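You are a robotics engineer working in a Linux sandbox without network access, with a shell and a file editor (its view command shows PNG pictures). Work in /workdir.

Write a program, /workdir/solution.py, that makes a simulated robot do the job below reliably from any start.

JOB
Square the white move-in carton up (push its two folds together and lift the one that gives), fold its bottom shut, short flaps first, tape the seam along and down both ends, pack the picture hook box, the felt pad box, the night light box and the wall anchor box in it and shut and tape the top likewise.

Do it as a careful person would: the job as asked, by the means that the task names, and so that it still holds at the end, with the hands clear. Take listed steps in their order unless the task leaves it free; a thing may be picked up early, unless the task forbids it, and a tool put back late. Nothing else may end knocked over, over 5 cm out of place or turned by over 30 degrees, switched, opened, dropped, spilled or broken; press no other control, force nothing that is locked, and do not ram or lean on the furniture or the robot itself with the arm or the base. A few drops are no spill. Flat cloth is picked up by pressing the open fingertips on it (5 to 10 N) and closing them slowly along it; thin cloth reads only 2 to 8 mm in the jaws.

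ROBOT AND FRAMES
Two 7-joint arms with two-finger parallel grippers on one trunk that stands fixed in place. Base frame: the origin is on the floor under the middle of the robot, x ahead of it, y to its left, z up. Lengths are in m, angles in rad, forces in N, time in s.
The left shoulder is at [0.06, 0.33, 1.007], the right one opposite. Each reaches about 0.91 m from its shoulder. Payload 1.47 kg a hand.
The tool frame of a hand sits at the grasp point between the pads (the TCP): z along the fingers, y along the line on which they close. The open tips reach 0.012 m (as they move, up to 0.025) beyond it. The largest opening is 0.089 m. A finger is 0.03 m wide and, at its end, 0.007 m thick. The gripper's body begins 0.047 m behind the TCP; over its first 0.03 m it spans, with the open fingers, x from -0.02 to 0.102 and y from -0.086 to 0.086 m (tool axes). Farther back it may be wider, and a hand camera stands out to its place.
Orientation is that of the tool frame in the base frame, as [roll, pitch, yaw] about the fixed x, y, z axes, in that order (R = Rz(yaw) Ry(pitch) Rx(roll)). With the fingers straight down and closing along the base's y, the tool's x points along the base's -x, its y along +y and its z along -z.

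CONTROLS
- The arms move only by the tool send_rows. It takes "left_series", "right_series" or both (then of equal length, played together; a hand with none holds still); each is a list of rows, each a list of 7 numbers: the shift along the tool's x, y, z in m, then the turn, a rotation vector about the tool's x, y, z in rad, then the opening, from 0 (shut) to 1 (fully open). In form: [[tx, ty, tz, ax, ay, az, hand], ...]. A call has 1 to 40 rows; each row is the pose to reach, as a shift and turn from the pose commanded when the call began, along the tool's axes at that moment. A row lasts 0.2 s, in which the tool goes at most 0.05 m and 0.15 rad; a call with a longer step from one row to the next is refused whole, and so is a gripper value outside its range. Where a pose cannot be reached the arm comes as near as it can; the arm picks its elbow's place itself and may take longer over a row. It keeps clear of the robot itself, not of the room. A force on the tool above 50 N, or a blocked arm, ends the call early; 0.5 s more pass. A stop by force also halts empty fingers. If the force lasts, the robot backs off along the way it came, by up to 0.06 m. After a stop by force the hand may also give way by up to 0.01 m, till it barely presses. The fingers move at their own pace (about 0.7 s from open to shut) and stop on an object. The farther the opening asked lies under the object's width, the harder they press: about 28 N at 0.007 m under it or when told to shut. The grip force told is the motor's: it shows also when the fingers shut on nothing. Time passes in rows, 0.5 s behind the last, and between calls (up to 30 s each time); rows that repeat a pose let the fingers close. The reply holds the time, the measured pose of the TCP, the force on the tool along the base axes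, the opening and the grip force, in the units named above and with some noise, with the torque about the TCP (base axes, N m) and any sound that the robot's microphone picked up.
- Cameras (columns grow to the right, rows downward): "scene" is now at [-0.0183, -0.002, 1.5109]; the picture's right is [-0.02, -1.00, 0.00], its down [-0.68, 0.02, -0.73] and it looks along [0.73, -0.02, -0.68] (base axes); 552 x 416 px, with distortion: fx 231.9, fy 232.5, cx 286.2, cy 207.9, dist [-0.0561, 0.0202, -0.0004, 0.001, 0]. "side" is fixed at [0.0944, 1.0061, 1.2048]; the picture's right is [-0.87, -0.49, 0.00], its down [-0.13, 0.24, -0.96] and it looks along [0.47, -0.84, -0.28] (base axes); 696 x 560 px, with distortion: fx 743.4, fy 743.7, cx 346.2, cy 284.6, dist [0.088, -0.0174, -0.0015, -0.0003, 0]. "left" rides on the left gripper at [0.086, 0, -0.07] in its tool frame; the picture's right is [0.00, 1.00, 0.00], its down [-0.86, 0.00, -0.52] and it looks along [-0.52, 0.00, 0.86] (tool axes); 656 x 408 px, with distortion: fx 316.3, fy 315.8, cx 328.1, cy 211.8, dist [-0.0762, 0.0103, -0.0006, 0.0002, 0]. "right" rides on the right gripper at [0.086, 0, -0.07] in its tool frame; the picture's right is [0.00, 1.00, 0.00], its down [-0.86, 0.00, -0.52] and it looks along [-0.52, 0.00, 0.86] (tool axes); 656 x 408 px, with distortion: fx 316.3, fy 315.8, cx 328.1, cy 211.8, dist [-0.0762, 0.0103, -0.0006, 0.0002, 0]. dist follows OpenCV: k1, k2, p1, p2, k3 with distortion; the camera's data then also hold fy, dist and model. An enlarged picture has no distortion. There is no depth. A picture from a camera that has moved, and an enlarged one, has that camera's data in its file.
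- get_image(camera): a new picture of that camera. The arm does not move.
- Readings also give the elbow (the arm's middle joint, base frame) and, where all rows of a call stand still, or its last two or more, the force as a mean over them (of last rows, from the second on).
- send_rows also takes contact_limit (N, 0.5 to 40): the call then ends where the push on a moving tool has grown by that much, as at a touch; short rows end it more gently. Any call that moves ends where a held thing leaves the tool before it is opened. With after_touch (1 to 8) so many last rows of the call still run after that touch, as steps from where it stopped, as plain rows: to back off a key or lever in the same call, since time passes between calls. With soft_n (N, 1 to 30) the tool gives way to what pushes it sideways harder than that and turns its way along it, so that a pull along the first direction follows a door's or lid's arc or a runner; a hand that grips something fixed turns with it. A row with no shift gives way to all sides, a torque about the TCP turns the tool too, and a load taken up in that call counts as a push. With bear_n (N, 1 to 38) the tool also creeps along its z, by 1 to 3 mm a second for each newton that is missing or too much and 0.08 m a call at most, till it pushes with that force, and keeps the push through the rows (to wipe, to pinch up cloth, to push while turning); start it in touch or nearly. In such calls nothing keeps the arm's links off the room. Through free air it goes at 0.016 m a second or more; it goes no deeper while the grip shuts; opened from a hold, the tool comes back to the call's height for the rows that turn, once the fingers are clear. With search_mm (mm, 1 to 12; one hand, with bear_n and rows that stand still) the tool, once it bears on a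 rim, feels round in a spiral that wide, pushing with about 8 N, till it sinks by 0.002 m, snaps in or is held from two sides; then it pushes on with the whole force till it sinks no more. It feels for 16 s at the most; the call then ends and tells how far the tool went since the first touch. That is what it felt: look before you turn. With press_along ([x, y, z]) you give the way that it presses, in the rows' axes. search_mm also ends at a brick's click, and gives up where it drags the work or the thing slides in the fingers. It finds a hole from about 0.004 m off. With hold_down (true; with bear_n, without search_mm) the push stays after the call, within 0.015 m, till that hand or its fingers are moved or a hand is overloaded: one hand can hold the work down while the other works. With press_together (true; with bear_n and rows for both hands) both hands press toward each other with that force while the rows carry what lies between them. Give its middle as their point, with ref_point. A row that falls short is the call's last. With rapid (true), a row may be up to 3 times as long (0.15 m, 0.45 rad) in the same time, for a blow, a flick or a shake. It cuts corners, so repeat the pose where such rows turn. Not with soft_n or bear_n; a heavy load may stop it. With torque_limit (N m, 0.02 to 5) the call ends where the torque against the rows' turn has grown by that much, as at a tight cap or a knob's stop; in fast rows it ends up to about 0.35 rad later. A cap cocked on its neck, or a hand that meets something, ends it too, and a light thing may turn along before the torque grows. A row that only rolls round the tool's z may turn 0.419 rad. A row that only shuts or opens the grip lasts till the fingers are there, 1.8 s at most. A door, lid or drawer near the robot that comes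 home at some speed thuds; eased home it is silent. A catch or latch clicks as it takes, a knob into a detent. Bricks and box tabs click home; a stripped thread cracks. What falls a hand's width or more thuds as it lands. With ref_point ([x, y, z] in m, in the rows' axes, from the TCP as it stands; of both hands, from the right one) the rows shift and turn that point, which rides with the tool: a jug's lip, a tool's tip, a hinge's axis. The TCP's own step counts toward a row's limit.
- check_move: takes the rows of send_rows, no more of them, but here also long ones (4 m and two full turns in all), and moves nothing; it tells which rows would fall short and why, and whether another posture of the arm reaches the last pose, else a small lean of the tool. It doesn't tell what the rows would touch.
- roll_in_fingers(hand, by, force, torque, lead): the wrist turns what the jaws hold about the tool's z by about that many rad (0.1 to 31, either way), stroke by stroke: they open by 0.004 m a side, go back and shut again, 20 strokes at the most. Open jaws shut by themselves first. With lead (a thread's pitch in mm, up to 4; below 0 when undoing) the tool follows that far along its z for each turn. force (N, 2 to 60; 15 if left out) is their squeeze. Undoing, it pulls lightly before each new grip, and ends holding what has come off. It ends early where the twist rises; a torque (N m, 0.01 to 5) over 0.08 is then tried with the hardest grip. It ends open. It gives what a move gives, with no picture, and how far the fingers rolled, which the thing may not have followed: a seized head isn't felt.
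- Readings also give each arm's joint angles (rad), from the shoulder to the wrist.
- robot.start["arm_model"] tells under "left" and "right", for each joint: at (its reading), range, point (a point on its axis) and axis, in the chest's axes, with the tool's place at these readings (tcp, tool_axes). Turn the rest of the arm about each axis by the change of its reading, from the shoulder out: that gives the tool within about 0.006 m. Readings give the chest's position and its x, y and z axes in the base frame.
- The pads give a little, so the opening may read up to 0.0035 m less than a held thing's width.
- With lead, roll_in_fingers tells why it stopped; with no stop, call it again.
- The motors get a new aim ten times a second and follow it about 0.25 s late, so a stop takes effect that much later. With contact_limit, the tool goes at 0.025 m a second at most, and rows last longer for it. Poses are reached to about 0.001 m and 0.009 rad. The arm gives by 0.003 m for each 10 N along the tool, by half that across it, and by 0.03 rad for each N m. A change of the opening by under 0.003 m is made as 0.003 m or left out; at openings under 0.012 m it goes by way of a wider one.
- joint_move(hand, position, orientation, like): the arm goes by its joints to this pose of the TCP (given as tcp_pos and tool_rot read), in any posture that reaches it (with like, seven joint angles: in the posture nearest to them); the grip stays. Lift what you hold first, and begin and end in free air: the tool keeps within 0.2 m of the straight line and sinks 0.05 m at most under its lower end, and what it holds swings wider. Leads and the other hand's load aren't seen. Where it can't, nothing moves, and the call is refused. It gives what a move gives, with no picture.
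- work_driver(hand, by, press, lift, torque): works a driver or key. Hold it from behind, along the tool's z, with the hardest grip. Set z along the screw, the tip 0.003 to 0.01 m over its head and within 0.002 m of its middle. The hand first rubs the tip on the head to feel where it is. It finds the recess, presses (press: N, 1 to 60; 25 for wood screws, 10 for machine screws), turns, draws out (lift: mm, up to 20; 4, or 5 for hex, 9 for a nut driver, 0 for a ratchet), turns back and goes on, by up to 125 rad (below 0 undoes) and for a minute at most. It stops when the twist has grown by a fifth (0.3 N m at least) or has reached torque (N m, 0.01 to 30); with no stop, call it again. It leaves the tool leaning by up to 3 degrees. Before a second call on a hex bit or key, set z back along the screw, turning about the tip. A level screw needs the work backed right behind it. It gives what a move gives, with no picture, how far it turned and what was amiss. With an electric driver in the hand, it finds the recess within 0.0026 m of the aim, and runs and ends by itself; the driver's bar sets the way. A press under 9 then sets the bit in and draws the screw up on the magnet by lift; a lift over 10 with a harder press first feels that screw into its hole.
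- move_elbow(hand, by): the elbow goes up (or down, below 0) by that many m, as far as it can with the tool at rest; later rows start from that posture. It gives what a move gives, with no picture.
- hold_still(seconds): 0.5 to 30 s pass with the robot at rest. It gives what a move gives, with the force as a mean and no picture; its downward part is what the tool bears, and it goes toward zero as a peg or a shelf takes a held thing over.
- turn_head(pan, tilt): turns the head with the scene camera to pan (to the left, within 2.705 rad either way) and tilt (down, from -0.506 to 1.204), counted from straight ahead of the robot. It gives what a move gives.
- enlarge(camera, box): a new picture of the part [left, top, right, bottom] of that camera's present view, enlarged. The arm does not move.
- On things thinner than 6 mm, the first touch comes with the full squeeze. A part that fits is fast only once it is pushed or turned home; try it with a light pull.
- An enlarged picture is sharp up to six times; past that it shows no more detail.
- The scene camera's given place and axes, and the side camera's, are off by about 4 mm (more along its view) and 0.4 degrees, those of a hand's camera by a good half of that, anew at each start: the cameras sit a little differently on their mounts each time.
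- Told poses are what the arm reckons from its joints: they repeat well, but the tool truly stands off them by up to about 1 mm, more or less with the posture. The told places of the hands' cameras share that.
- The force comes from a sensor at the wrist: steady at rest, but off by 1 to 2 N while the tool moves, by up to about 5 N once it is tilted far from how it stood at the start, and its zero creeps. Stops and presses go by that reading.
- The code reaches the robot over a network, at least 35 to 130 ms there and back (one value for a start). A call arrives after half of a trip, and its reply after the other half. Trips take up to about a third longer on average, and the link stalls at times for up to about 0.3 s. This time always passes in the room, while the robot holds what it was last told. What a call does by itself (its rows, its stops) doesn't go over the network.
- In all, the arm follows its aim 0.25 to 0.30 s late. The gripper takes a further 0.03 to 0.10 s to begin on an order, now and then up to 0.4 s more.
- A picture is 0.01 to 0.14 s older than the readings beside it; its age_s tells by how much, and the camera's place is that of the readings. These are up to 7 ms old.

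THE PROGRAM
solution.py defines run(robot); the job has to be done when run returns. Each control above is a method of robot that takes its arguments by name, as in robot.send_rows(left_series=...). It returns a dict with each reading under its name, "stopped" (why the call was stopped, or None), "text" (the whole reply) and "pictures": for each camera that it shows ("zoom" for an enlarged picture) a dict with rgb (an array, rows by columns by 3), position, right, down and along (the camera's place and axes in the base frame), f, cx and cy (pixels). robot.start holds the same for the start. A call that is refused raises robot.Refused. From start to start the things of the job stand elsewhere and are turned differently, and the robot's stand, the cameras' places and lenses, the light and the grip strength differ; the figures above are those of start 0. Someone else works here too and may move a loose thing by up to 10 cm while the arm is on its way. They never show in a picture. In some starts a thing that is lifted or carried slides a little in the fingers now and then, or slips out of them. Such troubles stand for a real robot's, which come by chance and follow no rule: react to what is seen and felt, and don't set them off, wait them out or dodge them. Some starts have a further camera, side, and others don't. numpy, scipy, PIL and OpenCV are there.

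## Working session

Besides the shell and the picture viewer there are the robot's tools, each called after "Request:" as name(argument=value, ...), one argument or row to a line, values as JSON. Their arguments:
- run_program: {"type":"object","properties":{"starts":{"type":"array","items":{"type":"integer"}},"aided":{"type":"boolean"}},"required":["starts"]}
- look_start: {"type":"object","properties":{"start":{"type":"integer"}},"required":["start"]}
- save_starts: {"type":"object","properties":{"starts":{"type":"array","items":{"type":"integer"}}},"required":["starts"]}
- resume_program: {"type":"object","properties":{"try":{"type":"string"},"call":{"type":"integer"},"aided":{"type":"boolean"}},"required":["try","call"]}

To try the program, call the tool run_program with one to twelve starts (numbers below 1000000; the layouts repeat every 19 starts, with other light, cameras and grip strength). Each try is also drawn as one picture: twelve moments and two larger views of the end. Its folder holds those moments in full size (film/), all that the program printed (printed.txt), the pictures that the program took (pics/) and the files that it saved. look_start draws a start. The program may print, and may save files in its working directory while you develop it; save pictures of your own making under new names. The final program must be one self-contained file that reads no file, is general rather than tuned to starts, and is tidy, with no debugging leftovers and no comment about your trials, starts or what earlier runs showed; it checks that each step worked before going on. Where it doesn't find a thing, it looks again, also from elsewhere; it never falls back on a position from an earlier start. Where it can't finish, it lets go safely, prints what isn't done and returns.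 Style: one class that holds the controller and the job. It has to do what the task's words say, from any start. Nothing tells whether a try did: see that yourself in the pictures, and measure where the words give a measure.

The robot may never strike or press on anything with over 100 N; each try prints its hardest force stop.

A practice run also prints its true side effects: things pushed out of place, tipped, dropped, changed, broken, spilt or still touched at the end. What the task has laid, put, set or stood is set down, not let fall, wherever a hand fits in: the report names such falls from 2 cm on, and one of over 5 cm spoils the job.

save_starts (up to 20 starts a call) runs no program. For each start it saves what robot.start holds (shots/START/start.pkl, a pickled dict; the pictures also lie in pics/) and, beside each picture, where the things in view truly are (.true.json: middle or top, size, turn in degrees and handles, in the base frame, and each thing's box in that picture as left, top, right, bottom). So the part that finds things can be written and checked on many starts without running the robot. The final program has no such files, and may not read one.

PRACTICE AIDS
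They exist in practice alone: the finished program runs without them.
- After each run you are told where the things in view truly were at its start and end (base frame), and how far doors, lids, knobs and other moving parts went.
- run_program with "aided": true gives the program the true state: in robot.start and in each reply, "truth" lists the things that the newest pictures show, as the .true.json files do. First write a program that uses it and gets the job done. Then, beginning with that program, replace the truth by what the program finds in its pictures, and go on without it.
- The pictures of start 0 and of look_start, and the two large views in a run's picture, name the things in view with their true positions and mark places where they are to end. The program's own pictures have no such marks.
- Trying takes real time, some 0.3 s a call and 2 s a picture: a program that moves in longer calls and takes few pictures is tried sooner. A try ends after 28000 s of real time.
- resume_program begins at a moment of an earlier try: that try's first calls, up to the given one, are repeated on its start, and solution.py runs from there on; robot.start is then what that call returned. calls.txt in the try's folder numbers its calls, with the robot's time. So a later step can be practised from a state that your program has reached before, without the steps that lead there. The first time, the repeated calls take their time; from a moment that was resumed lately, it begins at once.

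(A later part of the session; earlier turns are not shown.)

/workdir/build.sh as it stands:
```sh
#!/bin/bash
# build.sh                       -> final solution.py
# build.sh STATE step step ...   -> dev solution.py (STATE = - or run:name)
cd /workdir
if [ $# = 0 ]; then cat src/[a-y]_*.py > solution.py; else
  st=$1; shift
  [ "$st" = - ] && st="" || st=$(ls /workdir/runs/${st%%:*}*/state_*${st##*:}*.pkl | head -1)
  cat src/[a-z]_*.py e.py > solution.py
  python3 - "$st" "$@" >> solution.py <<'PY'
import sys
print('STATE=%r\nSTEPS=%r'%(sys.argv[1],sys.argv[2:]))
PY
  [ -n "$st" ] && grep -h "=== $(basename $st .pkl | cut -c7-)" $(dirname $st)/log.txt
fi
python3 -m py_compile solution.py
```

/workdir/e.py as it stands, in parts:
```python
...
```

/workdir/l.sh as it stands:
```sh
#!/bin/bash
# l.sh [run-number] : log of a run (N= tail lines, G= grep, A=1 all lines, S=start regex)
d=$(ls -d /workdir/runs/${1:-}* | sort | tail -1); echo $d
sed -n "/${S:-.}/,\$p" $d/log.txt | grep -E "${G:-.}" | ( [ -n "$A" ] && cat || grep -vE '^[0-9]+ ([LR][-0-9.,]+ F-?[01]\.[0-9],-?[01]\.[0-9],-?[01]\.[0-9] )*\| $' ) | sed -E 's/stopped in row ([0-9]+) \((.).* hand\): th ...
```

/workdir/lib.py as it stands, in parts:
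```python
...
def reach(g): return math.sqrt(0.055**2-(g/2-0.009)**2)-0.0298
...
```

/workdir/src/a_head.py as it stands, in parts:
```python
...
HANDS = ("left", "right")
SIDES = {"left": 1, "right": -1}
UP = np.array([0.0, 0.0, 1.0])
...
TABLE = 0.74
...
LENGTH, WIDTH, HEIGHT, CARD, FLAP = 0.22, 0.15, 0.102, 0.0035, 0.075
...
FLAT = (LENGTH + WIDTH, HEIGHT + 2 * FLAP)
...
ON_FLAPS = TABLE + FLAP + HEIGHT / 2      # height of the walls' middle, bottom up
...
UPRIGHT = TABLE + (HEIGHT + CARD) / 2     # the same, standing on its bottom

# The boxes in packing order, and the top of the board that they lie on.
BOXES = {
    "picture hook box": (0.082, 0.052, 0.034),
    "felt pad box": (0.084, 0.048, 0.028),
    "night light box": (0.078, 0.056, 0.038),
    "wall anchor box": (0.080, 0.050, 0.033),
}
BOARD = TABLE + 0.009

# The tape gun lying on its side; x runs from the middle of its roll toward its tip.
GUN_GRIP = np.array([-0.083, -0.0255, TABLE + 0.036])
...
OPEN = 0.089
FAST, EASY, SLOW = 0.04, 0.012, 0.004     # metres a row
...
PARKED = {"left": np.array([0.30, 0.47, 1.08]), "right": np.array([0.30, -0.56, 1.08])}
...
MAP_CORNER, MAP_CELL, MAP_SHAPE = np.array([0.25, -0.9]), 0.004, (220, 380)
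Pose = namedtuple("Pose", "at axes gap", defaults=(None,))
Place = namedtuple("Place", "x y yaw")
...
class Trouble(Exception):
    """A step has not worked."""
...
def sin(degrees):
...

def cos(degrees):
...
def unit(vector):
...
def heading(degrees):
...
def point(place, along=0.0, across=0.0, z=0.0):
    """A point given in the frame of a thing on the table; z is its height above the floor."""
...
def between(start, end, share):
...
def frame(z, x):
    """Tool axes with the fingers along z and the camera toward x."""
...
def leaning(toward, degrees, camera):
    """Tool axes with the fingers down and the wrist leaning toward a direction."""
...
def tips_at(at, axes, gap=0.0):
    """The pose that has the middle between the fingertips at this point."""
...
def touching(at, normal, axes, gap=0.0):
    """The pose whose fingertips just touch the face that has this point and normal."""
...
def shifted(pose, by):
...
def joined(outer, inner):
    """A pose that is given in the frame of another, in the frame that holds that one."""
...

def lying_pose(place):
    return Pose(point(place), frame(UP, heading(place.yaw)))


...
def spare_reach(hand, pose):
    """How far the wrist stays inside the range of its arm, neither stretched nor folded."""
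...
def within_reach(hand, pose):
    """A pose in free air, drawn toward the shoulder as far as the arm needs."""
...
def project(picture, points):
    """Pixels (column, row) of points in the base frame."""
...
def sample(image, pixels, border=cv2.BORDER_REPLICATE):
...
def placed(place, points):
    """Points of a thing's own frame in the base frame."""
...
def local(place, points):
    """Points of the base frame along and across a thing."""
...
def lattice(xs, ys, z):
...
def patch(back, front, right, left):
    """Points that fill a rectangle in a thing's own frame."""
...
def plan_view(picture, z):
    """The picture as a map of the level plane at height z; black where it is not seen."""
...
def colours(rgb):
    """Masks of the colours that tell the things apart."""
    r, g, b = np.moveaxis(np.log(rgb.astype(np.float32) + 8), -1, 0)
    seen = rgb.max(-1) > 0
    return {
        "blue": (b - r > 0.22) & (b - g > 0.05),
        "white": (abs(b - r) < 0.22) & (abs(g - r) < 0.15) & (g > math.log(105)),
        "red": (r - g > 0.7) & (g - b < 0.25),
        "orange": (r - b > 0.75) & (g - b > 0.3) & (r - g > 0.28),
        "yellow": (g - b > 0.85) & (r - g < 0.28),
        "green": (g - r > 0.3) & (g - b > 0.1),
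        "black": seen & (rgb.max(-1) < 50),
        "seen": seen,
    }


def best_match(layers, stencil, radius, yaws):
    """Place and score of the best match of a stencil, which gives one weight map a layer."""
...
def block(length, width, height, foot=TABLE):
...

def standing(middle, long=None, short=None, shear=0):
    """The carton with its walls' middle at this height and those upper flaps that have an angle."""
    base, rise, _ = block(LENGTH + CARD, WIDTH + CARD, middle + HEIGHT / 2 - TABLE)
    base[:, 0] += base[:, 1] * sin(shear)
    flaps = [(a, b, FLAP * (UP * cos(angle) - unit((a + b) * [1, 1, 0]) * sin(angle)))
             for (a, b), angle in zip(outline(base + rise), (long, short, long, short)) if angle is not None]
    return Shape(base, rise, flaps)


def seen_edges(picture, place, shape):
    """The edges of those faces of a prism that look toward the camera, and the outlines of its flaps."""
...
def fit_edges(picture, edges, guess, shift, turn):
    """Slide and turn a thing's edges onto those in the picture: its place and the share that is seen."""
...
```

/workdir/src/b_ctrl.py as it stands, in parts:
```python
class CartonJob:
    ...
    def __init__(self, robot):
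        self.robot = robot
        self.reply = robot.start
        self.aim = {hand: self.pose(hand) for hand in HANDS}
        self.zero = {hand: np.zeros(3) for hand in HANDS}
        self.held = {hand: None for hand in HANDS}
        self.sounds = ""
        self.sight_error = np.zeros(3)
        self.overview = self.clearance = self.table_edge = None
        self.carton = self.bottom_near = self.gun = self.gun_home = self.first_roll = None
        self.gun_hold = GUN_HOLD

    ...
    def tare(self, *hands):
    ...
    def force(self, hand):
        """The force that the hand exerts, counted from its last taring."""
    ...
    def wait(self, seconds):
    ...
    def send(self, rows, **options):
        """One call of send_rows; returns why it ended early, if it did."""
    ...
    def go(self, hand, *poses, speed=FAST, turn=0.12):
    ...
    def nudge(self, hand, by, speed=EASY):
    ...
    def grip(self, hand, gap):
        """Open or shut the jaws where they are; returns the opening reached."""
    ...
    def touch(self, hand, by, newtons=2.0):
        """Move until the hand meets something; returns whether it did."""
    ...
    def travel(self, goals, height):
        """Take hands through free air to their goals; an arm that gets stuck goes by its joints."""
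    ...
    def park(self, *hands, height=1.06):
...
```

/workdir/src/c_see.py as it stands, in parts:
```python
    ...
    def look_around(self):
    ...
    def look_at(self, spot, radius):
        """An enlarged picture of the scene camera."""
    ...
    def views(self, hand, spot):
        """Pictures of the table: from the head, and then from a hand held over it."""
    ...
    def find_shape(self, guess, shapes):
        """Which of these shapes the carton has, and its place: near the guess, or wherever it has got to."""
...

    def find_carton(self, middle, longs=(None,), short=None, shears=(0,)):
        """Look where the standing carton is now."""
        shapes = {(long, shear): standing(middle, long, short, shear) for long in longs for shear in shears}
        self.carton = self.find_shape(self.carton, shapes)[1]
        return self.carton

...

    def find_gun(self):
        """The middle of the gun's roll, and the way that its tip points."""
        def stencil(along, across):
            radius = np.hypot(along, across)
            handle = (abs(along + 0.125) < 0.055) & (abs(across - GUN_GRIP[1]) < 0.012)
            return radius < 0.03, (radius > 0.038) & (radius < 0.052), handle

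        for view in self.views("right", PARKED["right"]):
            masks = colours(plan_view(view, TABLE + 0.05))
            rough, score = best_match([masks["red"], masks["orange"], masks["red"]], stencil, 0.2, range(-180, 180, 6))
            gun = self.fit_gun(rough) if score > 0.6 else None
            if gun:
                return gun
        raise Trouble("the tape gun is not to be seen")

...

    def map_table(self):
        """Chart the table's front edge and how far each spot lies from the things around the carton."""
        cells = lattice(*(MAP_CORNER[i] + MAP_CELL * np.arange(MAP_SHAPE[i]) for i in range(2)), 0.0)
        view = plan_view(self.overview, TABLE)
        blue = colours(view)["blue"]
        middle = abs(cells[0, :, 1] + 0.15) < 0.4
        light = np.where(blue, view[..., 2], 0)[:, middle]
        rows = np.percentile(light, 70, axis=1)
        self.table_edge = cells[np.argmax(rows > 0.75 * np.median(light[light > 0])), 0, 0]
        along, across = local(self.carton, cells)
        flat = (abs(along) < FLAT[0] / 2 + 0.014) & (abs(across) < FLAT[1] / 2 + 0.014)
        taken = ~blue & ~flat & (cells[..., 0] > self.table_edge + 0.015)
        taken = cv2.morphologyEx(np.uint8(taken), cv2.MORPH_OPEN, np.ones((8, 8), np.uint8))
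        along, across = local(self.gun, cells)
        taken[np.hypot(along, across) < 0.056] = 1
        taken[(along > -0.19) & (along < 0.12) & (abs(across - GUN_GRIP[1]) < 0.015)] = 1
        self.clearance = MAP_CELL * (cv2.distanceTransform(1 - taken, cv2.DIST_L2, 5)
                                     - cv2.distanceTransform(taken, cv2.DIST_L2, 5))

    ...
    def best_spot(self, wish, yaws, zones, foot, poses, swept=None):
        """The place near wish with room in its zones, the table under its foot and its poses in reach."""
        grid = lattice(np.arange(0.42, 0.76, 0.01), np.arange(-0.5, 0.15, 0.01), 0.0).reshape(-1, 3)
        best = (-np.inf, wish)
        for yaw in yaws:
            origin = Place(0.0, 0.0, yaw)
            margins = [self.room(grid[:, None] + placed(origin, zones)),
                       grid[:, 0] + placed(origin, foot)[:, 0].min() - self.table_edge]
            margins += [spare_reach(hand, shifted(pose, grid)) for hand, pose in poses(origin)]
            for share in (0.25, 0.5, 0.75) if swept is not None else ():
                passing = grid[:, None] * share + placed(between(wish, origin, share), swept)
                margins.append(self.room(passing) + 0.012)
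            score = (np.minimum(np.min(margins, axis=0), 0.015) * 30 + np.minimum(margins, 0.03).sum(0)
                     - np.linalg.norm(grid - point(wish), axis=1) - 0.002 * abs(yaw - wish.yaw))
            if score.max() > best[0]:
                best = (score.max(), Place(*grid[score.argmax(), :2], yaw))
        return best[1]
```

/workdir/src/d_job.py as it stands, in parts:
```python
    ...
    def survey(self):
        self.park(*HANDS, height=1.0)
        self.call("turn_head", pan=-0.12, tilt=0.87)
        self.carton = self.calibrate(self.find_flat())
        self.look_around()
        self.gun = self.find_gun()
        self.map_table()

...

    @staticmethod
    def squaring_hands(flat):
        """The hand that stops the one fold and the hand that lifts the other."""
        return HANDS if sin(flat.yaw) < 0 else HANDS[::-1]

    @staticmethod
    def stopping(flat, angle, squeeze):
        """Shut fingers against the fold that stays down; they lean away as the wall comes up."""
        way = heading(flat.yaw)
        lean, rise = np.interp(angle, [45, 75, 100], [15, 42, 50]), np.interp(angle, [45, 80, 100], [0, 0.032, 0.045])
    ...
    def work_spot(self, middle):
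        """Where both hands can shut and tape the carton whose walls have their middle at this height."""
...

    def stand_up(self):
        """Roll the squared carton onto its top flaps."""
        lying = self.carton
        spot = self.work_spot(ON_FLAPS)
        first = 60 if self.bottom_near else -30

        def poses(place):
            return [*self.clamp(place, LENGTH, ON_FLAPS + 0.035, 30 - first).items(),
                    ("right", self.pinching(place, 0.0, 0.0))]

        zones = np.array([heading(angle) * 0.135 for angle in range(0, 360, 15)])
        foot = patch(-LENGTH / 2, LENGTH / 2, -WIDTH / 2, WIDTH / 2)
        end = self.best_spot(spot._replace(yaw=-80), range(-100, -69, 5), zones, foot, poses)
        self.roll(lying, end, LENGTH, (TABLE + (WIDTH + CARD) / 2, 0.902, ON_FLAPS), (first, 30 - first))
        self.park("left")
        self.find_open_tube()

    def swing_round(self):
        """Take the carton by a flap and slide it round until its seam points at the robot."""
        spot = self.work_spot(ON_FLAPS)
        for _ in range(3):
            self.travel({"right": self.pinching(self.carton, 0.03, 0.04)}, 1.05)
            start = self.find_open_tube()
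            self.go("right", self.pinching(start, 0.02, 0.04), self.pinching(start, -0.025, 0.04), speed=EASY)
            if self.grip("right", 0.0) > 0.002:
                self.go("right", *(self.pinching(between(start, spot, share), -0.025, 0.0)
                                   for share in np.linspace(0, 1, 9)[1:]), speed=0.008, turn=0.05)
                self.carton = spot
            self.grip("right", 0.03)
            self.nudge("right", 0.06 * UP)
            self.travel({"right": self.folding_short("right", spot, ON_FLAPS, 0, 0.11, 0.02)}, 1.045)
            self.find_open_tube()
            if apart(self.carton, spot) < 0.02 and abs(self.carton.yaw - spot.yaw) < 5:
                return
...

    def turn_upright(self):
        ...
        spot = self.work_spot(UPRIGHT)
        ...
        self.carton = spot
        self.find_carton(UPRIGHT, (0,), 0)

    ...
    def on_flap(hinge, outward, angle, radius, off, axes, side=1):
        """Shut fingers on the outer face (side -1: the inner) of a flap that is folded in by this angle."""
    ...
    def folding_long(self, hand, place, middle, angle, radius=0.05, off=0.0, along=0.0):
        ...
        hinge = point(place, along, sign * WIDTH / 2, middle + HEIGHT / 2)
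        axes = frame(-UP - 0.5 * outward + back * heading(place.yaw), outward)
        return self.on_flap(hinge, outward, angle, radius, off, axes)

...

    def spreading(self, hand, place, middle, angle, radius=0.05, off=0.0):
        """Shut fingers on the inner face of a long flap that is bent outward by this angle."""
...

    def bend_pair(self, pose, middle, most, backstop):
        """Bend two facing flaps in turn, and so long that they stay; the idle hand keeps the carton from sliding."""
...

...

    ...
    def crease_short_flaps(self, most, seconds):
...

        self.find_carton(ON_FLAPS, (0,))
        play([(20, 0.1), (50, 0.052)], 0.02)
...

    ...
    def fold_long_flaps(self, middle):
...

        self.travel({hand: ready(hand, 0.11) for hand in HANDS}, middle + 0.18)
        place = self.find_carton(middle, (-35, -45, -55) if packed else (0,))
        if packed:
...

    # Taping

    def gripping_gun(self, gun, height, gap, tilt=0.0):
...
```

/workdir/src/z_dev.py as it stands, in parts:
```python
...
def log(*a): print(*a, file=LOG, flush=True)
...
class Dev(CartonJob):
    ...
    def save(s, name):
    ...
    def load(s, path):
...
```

View /workdir/v/a.png

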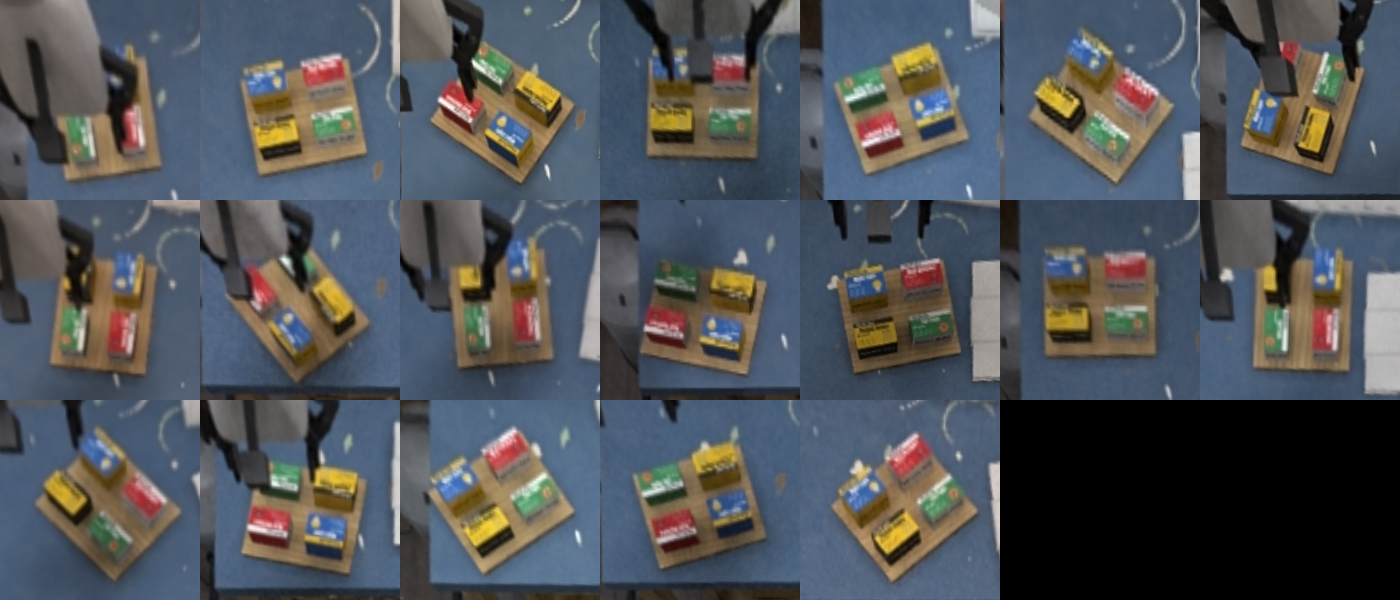

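```bash
cd /workdir
cat > t.py <<'E'
import pickle,json,numpy as np,cv2,glob
from PIL import Image
exec(open('src/a_head.py').read())
def truth(n):
    T={}
    for f in glob.glob('shots/%d/pics/*.true.json'%n):
        d=json.load(open(f)); d=d if isinstance(d,list) else d.get('things',d)
        for t in d: T[t['name']]=t
    return T
if __name__=='__main__':
  rows=[]; C={k:[] for k in list(BOXES)+['table','board']}
  for n in range(19):
    s=pickle.load(open('shots/%d/start.pkl'%n,'rb')); T=truth(n)
    for cam in ('left','scene'):
        p=s['pictures'][cam]; tiles=[]
        for k,(l,w,h) in BOXES.items():
            b=T[k]; pl=Place(*b['centre'][:2],b['yaw'])
            g=placed(pl,lattice(np.linspace(-.05,.05,100),np.linspace(-.036,.036,72),BOARD+h)); px=project(p,g)
            ok=(px>0).all() and (px<p['rgb'].shape[1::-1]).all()
            im=sample(p['rgb'],px,cv2.BORDER_CONSTANT); tiles.append(im)
            if ok: C[k].append(np.median(np.log(im[20:80,18:42].reshape(-1,3)+8.),0))
        if cam=='left' and np.mean(tiles)>60: rows.append(np.hstack(tiles))
        if cam=='scene':
            v=plan_view(p,TABLE); m=colours(v)['blue']; C['table'].append(np.median(np.log(v[m]+8.),0))
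            pl=Place(*np.mean([T[k]['centre'][:2] for k in BOXES],0),b['yaw']); C['board'].append(np.median(np.log(sample(p['rgb'],project(p,placed(pl,lattice(np.linspace(-.11,.11,20),[-.095,.095],BOARD)))).reshape(-1,3)+8.),0))
  np.set_printoptions(precision=2,suppress=True)
  for k,v in C.items():
    if len(v): v=np.array(v); d=np.c_[v[:,0]-v[:,1],v[:,1]-v[:,2],v.max(1)]; print(k,len(v),'r-g,g-b,max',*np.percentile(d,[10,50,90],axis=0))
  rows=rows[:8]; Image.fromarray(np.vstack([np.hstack(rows[:4]),np.hstack(rows[4:8])]) if len(rows)==8 else np.hstack(rows)).save('v/a.png')
E
python3 t.py
```

```text
picture hook box 35 r-g,g-b,max [0.02 0.23 4.77] [0.14 0.93 5.38] [0.2  1.19 5.57]
felt pad box 34 r-g,g-b,max [-0.42  0.24  4.61] [-0.35  0.33  5.01] [-0.25  0.39  5.33]
night light box 35 r-g,g-b,max [-0.38 -0.42  4.75] [-0.28 -0.32  5.16] [-0.08 -0.13  5.5 ]
wall anchor box 34 r-g,g-b,max [ 0.5  -0.08  4.94] [ 0.87 -0.05  5.26] [1.01 0.01 5.55]
table 19 r-g,g-b,max [-0.21 -0.21  4.58] [-0.18 -0.2   4.71] [-0.17 -0.17  4.8 ]
board 19 r-g,g-b,max [-0.16 -0.09  4.41] [0.1  0.2  4.91] [0.17 0.3  5.05]
```

View /workdir/v/a.png

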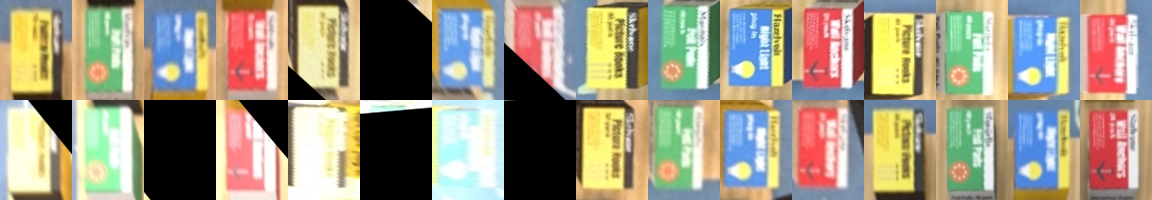

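```bash
cd /workdir; python3 - <<'E'
p='src/a_head.py'; s=open(p).read()
old=s[s.index('# The boxes in packing order'):s.index('# The tape gun lying')]
new='''# The boxes in packing order, with the colours of their lids. They go into two stacks across the seam.
Box = namedtuple("Box", "name length width height label stripe")
BOXES = (
    Box("picture hook box", 0.082, 0.052, 0.034, "yellow", "black"),
    Box("felt pad box", 0.084, 0.048, 0.028, "green", "white"),
    Box("night light box", 0.078, 0.056, 0.038, "azure", "yellow"),
    Box("wall anchor box", 0.080, 0.050, 0.033, "red", "white"),
)
BOARD = TABLE + 0.009                     # what they lie on at first
FLOOR = TABLE + 0.009                     # of the upright carton
STACKS = ((0.032, 26), (-0.043, 0))       # near edge along the seam, and the lean that clears the end wall
BOX_PITCH = 20                            # of the fingers, which keeps the camera above the carton's rim

'''
s=s.replace(old,new)
s=s.replace('''        "white": (abs''','''        "azure": (b - r > 0.65) & (b - g > 0.25),
        "white": (abs''')
s=s.replace('''"red": (r - g > 0.7) & (g - b < 0.25),''','''"red": (r - g > 0.6) & (g - b < 0.25),''')
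s=s.replace('''"yellow": (g - b > 0.85) & (r - g < 0.28),''','''"yellow": (g - b > 0.6) & (r - g < 0.28),''')
s=s.replace('''"green": (g - r > 0.3) & (g - b > 0.1),''','''"green": (g - r > 0.22) & (g - b > 0.1),''')
s=s.replace('''"black": seen & (rgb.max(-1) < 50),''','''"black": seen & (rgb.max(-1) < 75),''')
s=s.replace('''def standing(middle, long=None, short=None, shear=0):
    """The carton with its walls' middle at this height and those upper flaps that have an angle."""''','''def standing(middle, angles=(None,) * 4, shear=0):
    """The carton with its walls' middle at this height and those upper flaps that have an angle.

    The angles are those of the left, the near, the right and the far flap; inward counts up.
    """''')
s=s.replace("(long, short, long, short)) if","angles) if")
s=s.replace('''def lying_pose(place):
    return Pose(point(place), frame''','''def lying_pose(place, z=0.0):
    return Pose(point(place, z=z), frame''')
open(p,'w').write(s)

p='src/c_see.py'; s=open(p).read()
old=s[s.index('    def find_carton('):s.index('    def find_gun(')]
new='''    def find_carton(self, middle, flaps=((None,) * 4,), shears=(0,)):
        """Look where the standing carton is now; its upper flaps stand at one of these sets of angles."""
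        shapes = {(angles, shear): standing(middle, angles, shear) for angles in flaps for shear in shears}
        (self.flaps, _), self.carton = self.find_shape(self.carton, shapes)
        return self.carton

    def find_open_tube(self):
        return self.find_carton(ON_FLAPS, [(0, 0, 0, 0)], (-12, -8, -4, 0, 4, 8, 12))

    def find_spread_carton(self, short=0):
        return self.find_carton(UPRIGHT, [(left, short, right, short) for left in (-5, -20) for right in (-35, -50, -65)])

    def find_box(self, box):
        """A box by the colours of its lid, wherever it lies."""
        def stencil(along, across):
            outside = np.maximum(abs(along) - box.length / 2, abs(across) - box.width / 2)
            stripe = across > 0.27 * box.width
            return (outside < 0) & ~stripe, (outside < 0) & stripe, (outside > 0.004) & (outside < 0.016)

        def match(picture):
            masks = colours(plan_view(picture, BOARD + box.height))
            return best_match([masks[box.label], masks[box.stripe], ~masks[box.label]], stencil, 0.07, range(-180, 180, 6))

        for view in self.views("left", PARKED["left"] / 2):
            picture = self.look_at(point(match(view)[0], z=BOARD + box.height), 0.15)
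            rough, score = match(picture)
            place, seen = self.fit_box(picture, box, rough, 0.008)
            if score > 0.6 and seen > 0.5:
                return place
        raise Trouble(f"the {box.name} is not to be seen")

    @staticmethod
    def fit_box(picture, box, guess, shift):
        shapes = [block(box.length, box.width, box.height, foot) for foot in (BOARD, TABLE)]
        return max((fit_edges(picture, seen_edges(picture, guess, shape), guess, shift, 8) for shape in shapes),
                   key=lambda fit: fit[1])

'''
s=s.replace(old,new)
old=s[s.index('    def map_table('):s.index('        taken = cv2.morph')]
new='''    def map_table(self, flat=None):
        """Chart the table's front edge and how far each spot lies from anything but the flat carton."""
        cells = lattice(*(MAP_CORNER[i] + MAP_CELL * np.arange(MAP_SHAPE[i]) for i in range(2)), 0.0)
        view = plan_view(self.look_around(), TABLE)
        masks = colours(view)
        bare = masks["blue"] & ~masks["azure"]
        if flat:
            light = np.where(bare, view[..., 2], 0)[:, abs(cells[0, :, 1] + 0.15) < 0.4]
            rows = np.percentile(light, 70, axis=1)
            self.table_edge = cells[np.argmax(rows > 0.75 * np.median(light[light > 0])), 0, 0]
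            along, across = local(flat, cells)
            bare |= (abs(along) < FLAT[0] / 2 + 0.014) & (abs(across) < FLAT[1] / 2 + 0.014)
        taken = ~bare & (cells[..., 0] > self.table_edge + 0.015)
'''
s=s.replace(old,new)
s=s.replace('''        grid = lattice(np.arange(0.42, 0.76, 0.01), np.arange(-0.5, 0.15, 0.01), 0.0).reshape(-1, 3)''','''        grid = lattice(np.arange(0.42, 0.76, 0.01), np.arange(-0.6, 0.4, 0.01), 0.0).reshape(-1, 3)''')
open(p,'w').write(s)

p='src/b_ctrl.py'; s=open(p).read()
s=s.replace("self.carton = self.bottom_near =","self.carton = self.flaps = self.bottom_near =")
open(p,'w').write(s)

p='src/d_job.py'; s=open(p).read()
s=s.replace('''        self.look_around()
        self.gun = self.find_gun()
        self.map_table()''','''        self.gun = self.find_gun()
        self.map_table(self.carton)''')
old=s[s.index('''    @staticmethod
    def pinching('''):s.index('    def stand_up(')]
new='''    @staticmethod
    def pinching(hand, place, middle, depth, gap, angle=0.0):
        """A hand astride the rim of the long flap on its side, which is bent outward by this angle."""
        way, outward = heading(place.yaw), heading(place.yaw + 90) * SIDES[hand]
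        flap, skew = UP * cos(angle) + outward * sin(angle), 0.45 if hand == "left" else 0.0
        hinge = point(place, z=middle + HEIGHT / 2) + outward * WIDTH / 2
        return tips_at(hinge + flap * (FLAP - depth), frame(way * skew - flap, way), gap)

'''
s=s.replace(old,new)
s=s.replace('self.pinching(place, 0.0, 0.0))','self.pinching("right", place, ON_FLAPS, 0.0, 0.0))')
s=s.replace('''        spot = self.work_spot(ON_FLAPS)
        for _ in range(3):
            self.travel({"right": self.pinching(self.carton, 0.03, 0.04)}, 1.05)''','''        def pinching(place, depth, gap):
            return self.pinching("right", place, ON_FLAPS, depth, gap)

        spot = self.work_spot(ON_FLAPS)
        for _ in range(3):
            self.travel({"right": pinching(self.carton, -0.03, 0.04)}, 1.05)''')
s=s.replace('self.pinching(start, 0.02, 0.04), self.pinching(start, -0.025, 0.04)','pinching(start, -0.02, 0.04), pinching(start, 0.025, 0.04)')
s=s.replace('self.pinching(between(start, spot, share), -0.025, 0.0)','pinching(between(start, spot, share), 0.025, 0.0)')
s=s.replace("self.find_carton(UPRIGHT, (0,), 0)","self.find_carton(UPRIGHT, [(0, 0, 0, 0)])")
s=s.replace("self.find_carton(ON_FLAPS, (0,))","self.find_carton(ON_FLAPS, [(0, None, 0, None)])")
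s=s.replace("place = self.find_carton(middle, (-35, -45, -55) if packed else (0,))","place = self.find_spread_carton(None) if packed else self.find_carton(middle, [(0, None, 0, None)])")
old=s[s.index('    def spreading('):s.index('    def bend_pair(')]
s=s.replace(old,'')
s=s.replace('''    # Taping
''','''    # Packing

    def spread_long_flaps(self):
        """Bend the long flaps outward so that a hand fits in; each holds the carton down for the other."""
        def pinch(depth, gap, angle=0.0):
            return self.pinching("left", place, UPRIGHT, depth, gap, angle)

        def push(angle, radius=0.052, off=0.0):
            outward = heading(place.yaw - 90)
            hinge = point(place, 0.0, -WIDTH / 2, UPRIGHT + HEIGHT / 2)
            return self.on_flap(hinge, outward, -angle, radius, off, leaning(outward, 5 + angle / 8, outward), side=-1)

        place = self.carton
        self.travel({"left": within_reach("left", pinch(-0.03, 0.04)), "right": shifted(push(0, 0.12), heading(place.yaw - 90) * 0.1)}, 0.98)
        place = self.find_carton(UPRIGHT, [(0, 0, 0, 0)])
        self.go("left", pinch(-0.02, 0.04), pinch(0.035, 0.04), speed=EASY)
        if self.grip("left", 0.0) < 0.002:
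            raise Trouble("the left long flap is not in the jaws")
        self.go("right", push(0, 0.11, 0.012), push(0, 0.055, 0.012), speed=0.02)
        self.tare("right")
        self.go("right", *(push(angle) for angle in np.linspace(0, 112, 13)), speed=0.008)
        self.go("left", *(pinch(0.035, 0.0, angle) for angle in range(10, 61, 10)), speed=EASY, turn=0.07)
        self.wait(5)
        if np.linalg.norm(self.force("right")) < 1.5:
            raise Trouble("a flap has slipped from under the finger")
        self.go("left", *(pinch(0.035, 0.0, angle) for angle in (45, 30, 18)), speed=EASY, turn=0.07)
        self.go("right", *(push(angle) for angle in range(100, 39, -15)), push(30, 0.06, 0.01), push(20, 0.11), speed=EASY)
        self.grip("left", 0.03)
        self.go("left", pinch(-0.03, 0.03, 18), speed=0.02)
        self.park(*HANDS, height=0.98)
        self.find_spread_carton()
        if self.flaps[2] > -45:
            raise Trouble("the long flaps do not stay apart")

    @staticmethod
    def box_hold(box, turn=0, pitch=BOX_PITCH):
        """The hand on a box, seen from the middle of its underside; turned by 90, it takes the ends."""
        span = box.length if turn % 180 else box.width
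        return touching(UP * max(0.003, box.height - 0.026), UP, leaning(-heading(turn), pitch, heading(turn)), span)

    def packing(self, place, box, height, lean=None):
        """The left hand with a box so high above its place in the carton, as it rests on its near edge."""
        index = BOXES.index(box)
        along, least = STACKS[index % 2]
        lean = max(least, lean or 0)
        axes = frame(UP * cos(lean) - heading(place.yaw) * sin(lean), heading(place.yaw - 90))
        edge = point(place, along, -0.02, FLOOR + sum(under.height for under in BOXES[index % 2:index:2]) + height)
        return joined(Pose(edge + axes[:, 1] * box.width / 2, axes), self.box_hold(box))._replace(gap=None)

    def choose_hold(self, box, place):
        """The hand, turn and pitch to take a box with: those for packing if they are in reach."""
        def spare(choice):
            return spare_reach(choice[0], joined(lying_pose(place, BOARD), self.box_hold(box, *choice[1:])))

        for hands, turns, pitch in ((["left"], (0, 180), BOX_PITCH), (HANDS, (0, 180), 35),
                                    (HANDS, (0, 90, 180, 270), 35), (HANDS, (0, 90, 180, 270), 50)):
            best = max(((hand, turn, pitch) for hand in hands for turn in turns), key=spare)
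            if spare(best) > 0.008:
                return best
        raise Trouble(f"the {box.name} lies out of reach")

    def take_box(self, box):
        """Find a box, look again from above, grip it and lift it; returns the hand and its hold."""
        for _ in range(4):
            place = self.find_box(box)
            hand, turn, pitch = self.choose_hold(box, place)
            hold = self.box_hold(box, turn, pitch)
            wide = hold._replace(gap=min(OPEN, hold.gap + 0.024))

            def above(height):
                pose = joined(lying_pose(place, BOARD), wide)
                return within_reach(hand, shifted(pose, height * unit(UP - pose.axes[:, 2])))

            self.travel({hand: above(0.12)}, 0.98)
            place, seen = self.fit_box(self.picture("get_image", camera=hand), box, place, 0.014)
            if seen > 0.6:
                self.go(hand, above(0.04))
                self.tare(hand)
                if not self.touch(hand, above(0.0).at - self.aim[hand].at, 4.0):
                    if abs(self.grip(hand, hold.gap - 0.005) - hold.gap) < 0.004:
                        self.held[hand] = box.name
                        self.go(hand, *(above(height)._replace(gap=None) for height in (0.04, 0.12)), speed=0.02)
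                        return hand, turn, pitch
                self.grip(hand, wide.gap)
                self.go(hand, above(0.12))
            self.park(hand, height=0.98)
        raise Trouble(f"the {box.name} is not to be had")

    def set_down(self, hand, pose, width):
        """Lower what the hand holds until it rests, at about this pose, and open the jaws a little."""
        self.tare(hand)
        blocked = self.send(self.rows({hand: [shifted(pose, 0.012 * UP)]}, 0.005, 0.05), contact_limit=5.0)
        if blocked or not self.touch(hand, -0.035 * UP):
            raise Trouble(f"the {self.held[hand]} does not come to rest where it should")
        self.held[hand] = None
        self.grip(hand, min(OPEN, width + 0.009))

    def bring_nearer(self, box, hand, turn, pitch):
        """Put the box that a hand holds on a free spot from where the left hand can pack it."""
        hold = self.box_hold(box, turn, pitch)

        def poses(place):
            return [(hand, joined(lying_pose(place, TABLE), hold)),
                    ("left", joined(lying_pose(place, TABLE), self.box_hold(box)))]

        zones = patch(-0.07, 0.07, -0.07, 0.07)
        spot = self.best_spot(Place(0.55, 0.15, -20), range(-80, 41, 20), zones, zones, poses)
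        goal = poses(spot)[0][1]._replace(gap=None)
        self.travel({hand: shifted(goal, 0.06 * UP)}, 0.98)
        self.set_down(hand, goal, hold.gap)
        self.nudge(hand, 0.08 * UP)
        self.park(hand, height=0.98)

    def pack(self, box):
        for _ in range(3):
            place = self.find_spread_carton()
            self.map_table()
            hand, turn, pitch = self.take_box(box)
            if pitch == BOX_PITCH:
                break
            self.bring_nearer(box, hand, turn, pitch)
        else:
            raise Trouble(f"the {box.name} stays out of reach")
        self.travel({"left": self.packing(place, box, 0.2, 15)}, 0.99)
        self.go("left", self.packing(place, box, 0.175, 12))
        self.set_down("left", self.packing(place, box, 0.0), box.width)
        self.nudge("left", 0.04 * UP)
        self.go("left", self.packing(place, box, 0.2, 15), speed=0.025)
        self.park("left", height=0.99)

    # Taping
''')
s=s.replace('''        axes = frame(-UP - 0.5 * outward + back * heading(place.yaw), outward)
''','''        lean = max(26.5, 12 - angle)
        axes = frame(-UP * cos(lean) - outward * sin(lean) + 0.9 * back * heading(place.yaw), outward)
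''')
open(p,'w').write(s)
E
./build.sh 063:end spread_long_flaps 'j.pack(BOXES[0])' 'j.pack(BOXES[1])' 'j.pack(BOXES[2])' 'j.pack(BOXES[3])' 'j.snap([.62,-.13,.86],.2)'
```

```text
=== end call 190 t=397 carton (0.6260,-0.1250,-21.3) L0.1,0.9,0.5,0.9,0.1,1.4,1.6 R1.3,0.8,-1.7,1.9,1.2,1.5,1.3
```

Request:
resume_program(
  try="063_start5",
  call=190,
  aided=true,
)

```text
start 5: the program ran to its end; ended at 655 s after 121 calls; force stops 0; side effects: none; picture: runs/064_start5/film.png
truly, at the start (base frame, m): picture hook box middle [0.794, 0.209, 0.766], turned -127.0 degrees; white move-in carton inside top [0.591, -0.152, 0.818], turned -87.0 degrees; felt pad box middle [0.724, 0.117, 0.763], turned -127.0 degrees; night light box middle [0.874, 0.149, 0.768], turned -127.0 degrees; wall anchor box middle [0.804, 0.056, 0.765], turned -127.0 degrees; white move-in carton back bottom flap middle [0.554, -0.304, 0.751], turned to 0.0 degrees (shut 90.0, open 0.0); white move-in carton right bottom flap middle [0.559, -0.339, 0.744], turned to -0.0 degrees (shut 90.0, open 0.0); white move-in carton front bottom flap middle [0.547, -0.154, 0.742], turned to 0.0 degrees (shut 90.0, open 0.0); white move-in carton left bottom flap middle [0.549, -0.119, 0.748], turned to 0.0 degrees (shut 90.0, open 0.0); white move-in carton back wall middle [0.643, -0.3, 0.751], turned to 178.0 degrees (shut 90.0, open 0.0); white move-in carton right wall middle [0.644, -0.335, 0.744], turned to 2.0 degrees (shut 90.0, open 0.0); white move-in carton left wall middle [0.634, -0.115, 0.748], turned to 2.0 degrees (shut 90.0, open 0.0)
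truly, at the end (base frame, m): white move-in carton middle [0.649, -0.229, 0.792], turned -178.0 degrees; picture hook box middle [0.693, -0.173, 0.764], turned 90.0 degrees; night light box middle [0.608, 0.224, 0.759], turned 160.0 degrees; wall anchor box middle [0.804, 0.056, 0.765], turned -127.0 degrees
truly, parts that move: white move-in carton back bottom flap turns from 90 (shut) to 0 (open) degrees: 0 at the start, 0 to 90.3 on the way, 90.1 at the end; white move-in carton right bottom flap turns from 90 (shut) to 0 (open) degrees: -0 at the start, -0 to 90 on the way, 89.8 at the end; white move-in carton front bottom flap turns from 90 (shut) to 0 (open) degrees: 0 at the start, 0 to 90.3 on the way, 90.1 at the end; white move-in carton left bottom flap turns from 90 (shut) to 0 (open) degrees: 0 at the start, 0 to 96.9 on the way, 89.8 at the end; white move-in carton back wall turns from 90 (shut) to 0 (open) degrees: 178 at the start, 92.1 to 178 on the way, 92.1 at the end; white move-in carton right wall turns from 90 (shut) to 0 (open) degrees: 2 at the start, 2 to 87.9 on the way, 87.9 at the end; white move-in carton left wall turns from 90 (shut) to 0 (open) degrees: 2 at the start, 2 to 87.9 on the way, 87.9 at the end; white move-in carton left top flap turns from 90 (shut) to 0 (open) degrees: -0 at the start, -4.1 to -0 on the way, -1.2 at the end
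```

```bash
cd /workdir; W=190 N=90 ./l.sh
```

```text
/workdir/runs/064_start5
  fit 25 (0.7100,0.1280,54.0) -> (0.7184,0.1224,54.3) seen 0.63 0.2s
230 L0.702,0.099,0.897 F-0.6,2.2,-2.1 | 
  fit 26 (0.7200,0.1220,53.4) -> (0.7261,0.1164,53.1) seen 1.00 0.2s
  fit 27 (0.7200,0.1220,53.4) -> (0.7256,0.1148,52.8) seen 1.00 0.2s
232 L0.717,0.105,0.818 F-0.6,2.2,-2.1 | 
234 L0.721,0.111,0.778 F-0.5,0.1,-0.1 w0.0477 | pad=0.725,0.116,0.763/-127/0
235 L0.708,0.094,0.896 F-0.2,-0.1,0.7 w0.0477 | pad=0.712,0.100,0.881/-127/0
236 L0.633,-0.056,0.990 F0.0,-1.4,1.2 w0.0477 | pad=0.636,-0.062,0.974/123/7
237 L0.595,-0.131,0.984 F0.3,-2.2,0.7 w0.0477 | pad=0.595,-0.141,0.969/71/15
238 L0.597,-0.131,0.958 F-0.1,-1.9,1.0 w0.0477 | pad=0.596,-0.140,0.944/71/12
239 L0.603,-0.133,0.791 F-0.6,-0.1,0.1 w0.0477 | pad=0.600,-0.142,0.771/71/0
240 L0.603,-0.134,0.782 F-0.5,0.2,-0.6 w0.0477 TOUCH | pad=0.600,-0.142,0.761/71/0
241 L0.603,-0.134,0.782 F-0.2,-0.2,-0.3 | pad=0.601,-0.143,0.760/71/6
=== 3_pack call 244 t=535 carton (0.6255,-0.1285,-19.2) L-2.6,0.9,2.5,2.3,-0.5,1.7,0.1 R1.7,0.6,-2.7,2.2,0.3,1.5,-1.0
  fit 28 (0.6255,-0.1285,-19.2) -> (0.6270,-0.1285,-18.7) seen 0.54 0.2s
  fit 29 (0.6255,-0.1285,-19.2) -> (0.6240,-0.1395,-20.9) seen 0.51 0.2s
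  fit 30 (0.6255,-0.1285,-19.2) -> (0.6305,-0.1315,-20.9) seen 0.71 0.2s
  fit 31 (0.6255,-0.1285,-19.2) -> (0.6290,-0.1235,-20.7) seen 0.60 0.2s
  fit 32 (0.6255,-0.1285,-19.2) -> (0.6290,-0.1235,-20.7) seen 0.60 0.2s
  fit 33 (0.6255,-0.1285,-19.2) -> (0.6265,-0.1280,-19.6) seen 0.72 0.2s
  fit 34 (0.6420,-0.1640,-96.0) -> (0.6528,-0.1640,-90.3) seen 0.51 0.2s
  fit 35 (0.6420,-0.1640,-96.0) -> (0.6376,-0.1586,-93.1) seen 0.43 0.2s
  fit 36 (0.6528,-0.1640,-90.3) -> (0.6647,-0.1732,-102.7) seen 0.65 0.2s
  fit 37 (0.6528,-0.1640,-90.3) -> (0.6664,-0.1805,-102.7) seen 0.78 0.2s
251 R0.663,-0.204,0.833 F-1.7,-1.7,-9.8 | C=0.623,-0.221,0.792/167/89 ftf=-69 ltf=-2 pad=0.607,-0.156,0.761/77/6 hook=0.681,-0.177,0.765/76/1
252 R0.664,-0.202,0.832 F2.3,0.9,8.9 TOUCH | C=0.623,-0.221,0.792/167/90 ftf=-70 pad=0.607,-0.156,0.760/77/6 hook=0.681,-0.177,0.764/76/0
253 R0.664,-0.202,0.833 F1.7,0.7,8.8 | 
254 R0.655,-0.228,0.901 F1.0,0.7,10.2 | ftf=-65
255 R0.301,-0.562,1.078 F1.4,2.3,10.1 | 
  fit 38 (0.6540,-0.1720,-96.0) -> (0.6644,-0.1724,-89.7) seen 0.39 0.2s
  fit 39 (0.6540,-0.1720,-96.0) -> (0.6536,-0.1648,-104.3) seen 0.27 0.2s
258 L0.301,0.470,1.079 F-0.7,1.1,-0.3 R0.301,-0.562,1.078 F1.5,2.3,10.0 | 
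  fit 40 (0.8580,0.1600,54.0) -> (0.8688,0.1546,52.9) seen 0.92 0.1s
  fit 41 (0.8580,0.1600,54.0) -> (0.8636,0.1540,52.9) seen 0.70 0.1s
  fit 42 (0.8688,0.1546,52.9) -> (0.8721,0.1493,53.2) seen 0.94 0.2s
  fit 43 (0.8688,0.1546,52.9) -> (0.8725,0.1487,52.6) seen 0.95 0.2s
265 L0.860,0.155,0.782 F0.9,-0.5,-0.4 w0.0771 | ligh=0.872,0.145,0.768/-127/0
266 L0.836,0.175,0.897 F0.0,0.2,1.7 w0.0771 | ligh=0.848,0.165,0.882/-127/0
  spot (0.5500,0.1500,-20.0) -> (0.6100,0.2300,-20.0) room 0.016 foot 0.022 reach [0.115 0.247]
267 L0.614,0.238,0.834 F-1.1,0.0,1.8 w0.0771 | ligh=0.609,0.223,0.819/160/0
268 L0.613,0.238,0.786 F0.5,-0.2,-0.6 w0.0771 | ligh=0.608,0.223,0.771/160/0
269 L0.613,0.238,0.774 F0.0,-0.8,-1.0 w0.0771 TOUCH | ligh=0.608,0.224,0.759/160/0
  fit 44 (0.6265,-0.1280,-19.6) -> (0.6345,-0.1405,-11.2) seen 0.55 0.1s
  fit 45 (0.6265,-0.1280,-19.6) -> (0.6320,-0.1500,-12.0) seen 0.51 0.1s
  fit 46 (0.6265,-0.1280,-19.6) -> (0.6370,-0.1450,-12.5) seen 0.63 0.1s
  fit 47 (0.6265,-0.1280,-19.6) -> (0.6350,-0.1365,-10.7) seen 0.61 0.1s
  fit 48 (0.6265,-0.1280,-19.6) -> (0.6350,-0.1365,-12.3) seen 0.68 0.1s
  fit 49 (0.6265,-0.1280,-19.6) -> (0.6350,-0.1365,-12.4) seen 0.73 0.1s
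  fit 50 (0.6580,-0.1760,-84.0) -> (0.6686,-0.1840,-94.6) seen 0.52 0.2s
  fit 51 (0.6580,-0.1760,-84.0) -> (0.6674,-0.1760,-78.1) seen 0.36 0.2s
277 R0.665,-0.232,0.901 F1.3,1.0,10.1 | 
  fit 52 (0.6686,-0.1840,-94.6) -> (0.6811,-0.1807,-103.7) seen 0.95 0.2s
  fit 53 (0.6686,-0.1840,-94.6) -> (0.6787,-0.1906,-102.4) seen 0.88 0.2s
279 R0.680,-0.205,0.837 F1.8,2.0,-6.6 w0.0825 | C=0.629,-0.222,0.792/170/90 ftf=-67 ltf=-4 pad=0.610,-0.157,0.760/81/6 hook=0.685,-0.174,0.764/79/0
280 R0.680,-0.204,0.837 F0.9,-0.5,14.6 TOUCH | C=0.628,-0.222,0.792/170/90 ftf=-68 ltf=-3 pad=0.609,-0.158,0.760/81/6 hook=0.684,-0.175,0.764/79/0
281 R0.680,-0.204,0.837 F0.7,-0.6,14.6 | C=0.629,-0.222,0.792/170/90
282 R0.669,-0.229,0.900 F-0.4,-1.2,16.9 | C=0.628,-0.222,0.792/170/90 ftf=-65 ltf=-1
283 R0.304,-0.562,1.083 F-0.4,0.3,16.6 | 
  fit 54 (0.6620,-0.1760,-84.0) -> (0.6728,-0.1858,-96.9) seen 0.55 0.2s
  fit 55 (0.6620,-0.1760,-84.0) -> (0.6718,-0.1756,-75.3) seen 0.37 0.2s
286 R0.669,-0.235,0.901 F-0.4,-1.0,16.8 | 
  fit 56 (0.6728,-0.1858,-96.9) -> (0.6838,-0.1786,-101.1) seen 0.94 0.2s
  fit 57 (0.6728,-0.1858,-96.9) -> (0.6825,-0.1845,-99.2) seen 0.89 0.2s
288 R0.684,-0.203,0.836 F0.1,0.4,1.2 w0.0819 | C=0.635,-0.225,0.792/174/90 ftf=-68 ltf=-4 pad=0.612,-0.162,0.760/84/6 hook=0.688,-0.174,0.764/83/0
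289 R0.684,-0.203,0.836 F0.8,-0.3,12.5 TOUCH | pad=0.611,-0.163,0.760/84/6 hook=0.687,-0.174,0.764/83/0
290 R0.684,-0.203,0.836 F0.8,-0.4,12.6 | 
291 R0.675,-0.225,0.899 F-0.4,-1.6,15.9 | ftf=-65 ltf=-1
292 R0.303,-0.562,1.081 F-0.6,-0.3,15.3 | 
  fit 58 (0.6660,-0.1760,-84.0) -> (0.6768,-0.1700,-92.1) seen 0.56 0.2s
  fit 59 (0.6660,-0.1760,-84.0) -> (0.6768,-0.1748,-77.3) seen 0.36 0.2s
295 R0.675,-0.218,0.899 F-0.5,-1.1,15.6 | 
  fit 60 (0.6768,-0.1700,-92.1) -> (0.6876,-0.1777,-97.0) seen 0.95 0.2s
  fit 61 (0.6768,-0.1700,-92.1) -> (0.6876,-0.1753,-97.3) seen 0.85 0.2s
297 R0.689,-0.200,0.835 F1.1,-1.1,0.0 w0.0816 | C=0.643,-0.227,0.792/178/90 ftf=-68 ltf=-3 pad=0.615,-0.166,0.760/89/6 hook=0.691,-0.172,0.764/87/0
298 R0.689,-0.200,0.835 F-0.4,0.3,13.8 TOUCH | C=0.643,-0.228,0.792/178/90 pad=0.614,-0.167,0.760/89/6 hook=0.691,-0.173,0.764/87/0
299 R0.689,-0.200,0.835 F-0.6,0.1,12.9 | pad=0.615,-0.167,0.760/89/6
300 R0.683,-0.226,0.901 F-1.8,-0.1,15.4 | ftf=-65 ltf=-1 pad=0.614,-0.167,0.760/89/6
301 R0.303,-0.562,1.081 F-1.6,1.1,15.4 | 
  fit 62 (0.6700,-0.1720,-72.0) -> (0.6808,-0.1700,-84.9) seen 0.55 0.2s
  fit 63 (0.6700,-0.1720,-72.0) -> (0.6800,-0.1742,-72.6) seen 0.39 0.2s
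304 R0.686,-0.218,0.900 F-1.4,-0.4,15.5 | 
  fit 64 (0.6808,-0.1700,-84.9) -> (0.6913,-0.1775,-92.7) seen 0.95 0.2s
  fit 65 (0.6808,-0.1700,-84.9) -> (0.6911,-0.1744,-92.7) seen 0.85 0.2s
306 R0.694,-0.201,0.837 F2.2,1.4,-0.4 w0.0816 | C=0.648,-0.227,0.793/-179/90 ftf=-68 ltf=-4 pad=0.617,-0.168,0.761/92/7 hook=0.693,-0.172,0.764/90/0
307 R0.695,-0.201,0.836 F-2.7,-1.0,14.0 TOUCH | C=0.649,-0.229,0.792/-178/90 ftf=-67 ltf=-3 pad=0.617,-0.170,0.760/93/7 hook=0.693,-0.173,0.764/90/0
308 R0.695,-0.201,0.836 F-3.2,-0.7,14.1 | 
309 R0.690,-0.226,0.901 F-3.8,-1.4,16.0 | ftf=-65 ltf=-1
310 R0.303,-0.562,1.082 F-3.8,-0.4,15.7 | 
File "solution.py", line 1243, in pack File "solution.py", line 1212, in take_box <run_path>.Trouble: the night light box is not to be had
=== fail call 310 t=655 carton (0.6350,-0.1365,-12.4) L-2.6,0.9,2.5,2.3,-0.5,1.7,0.1 R1.6,0.6,-2.6,2.1,0.3,1.5,-1.1
```

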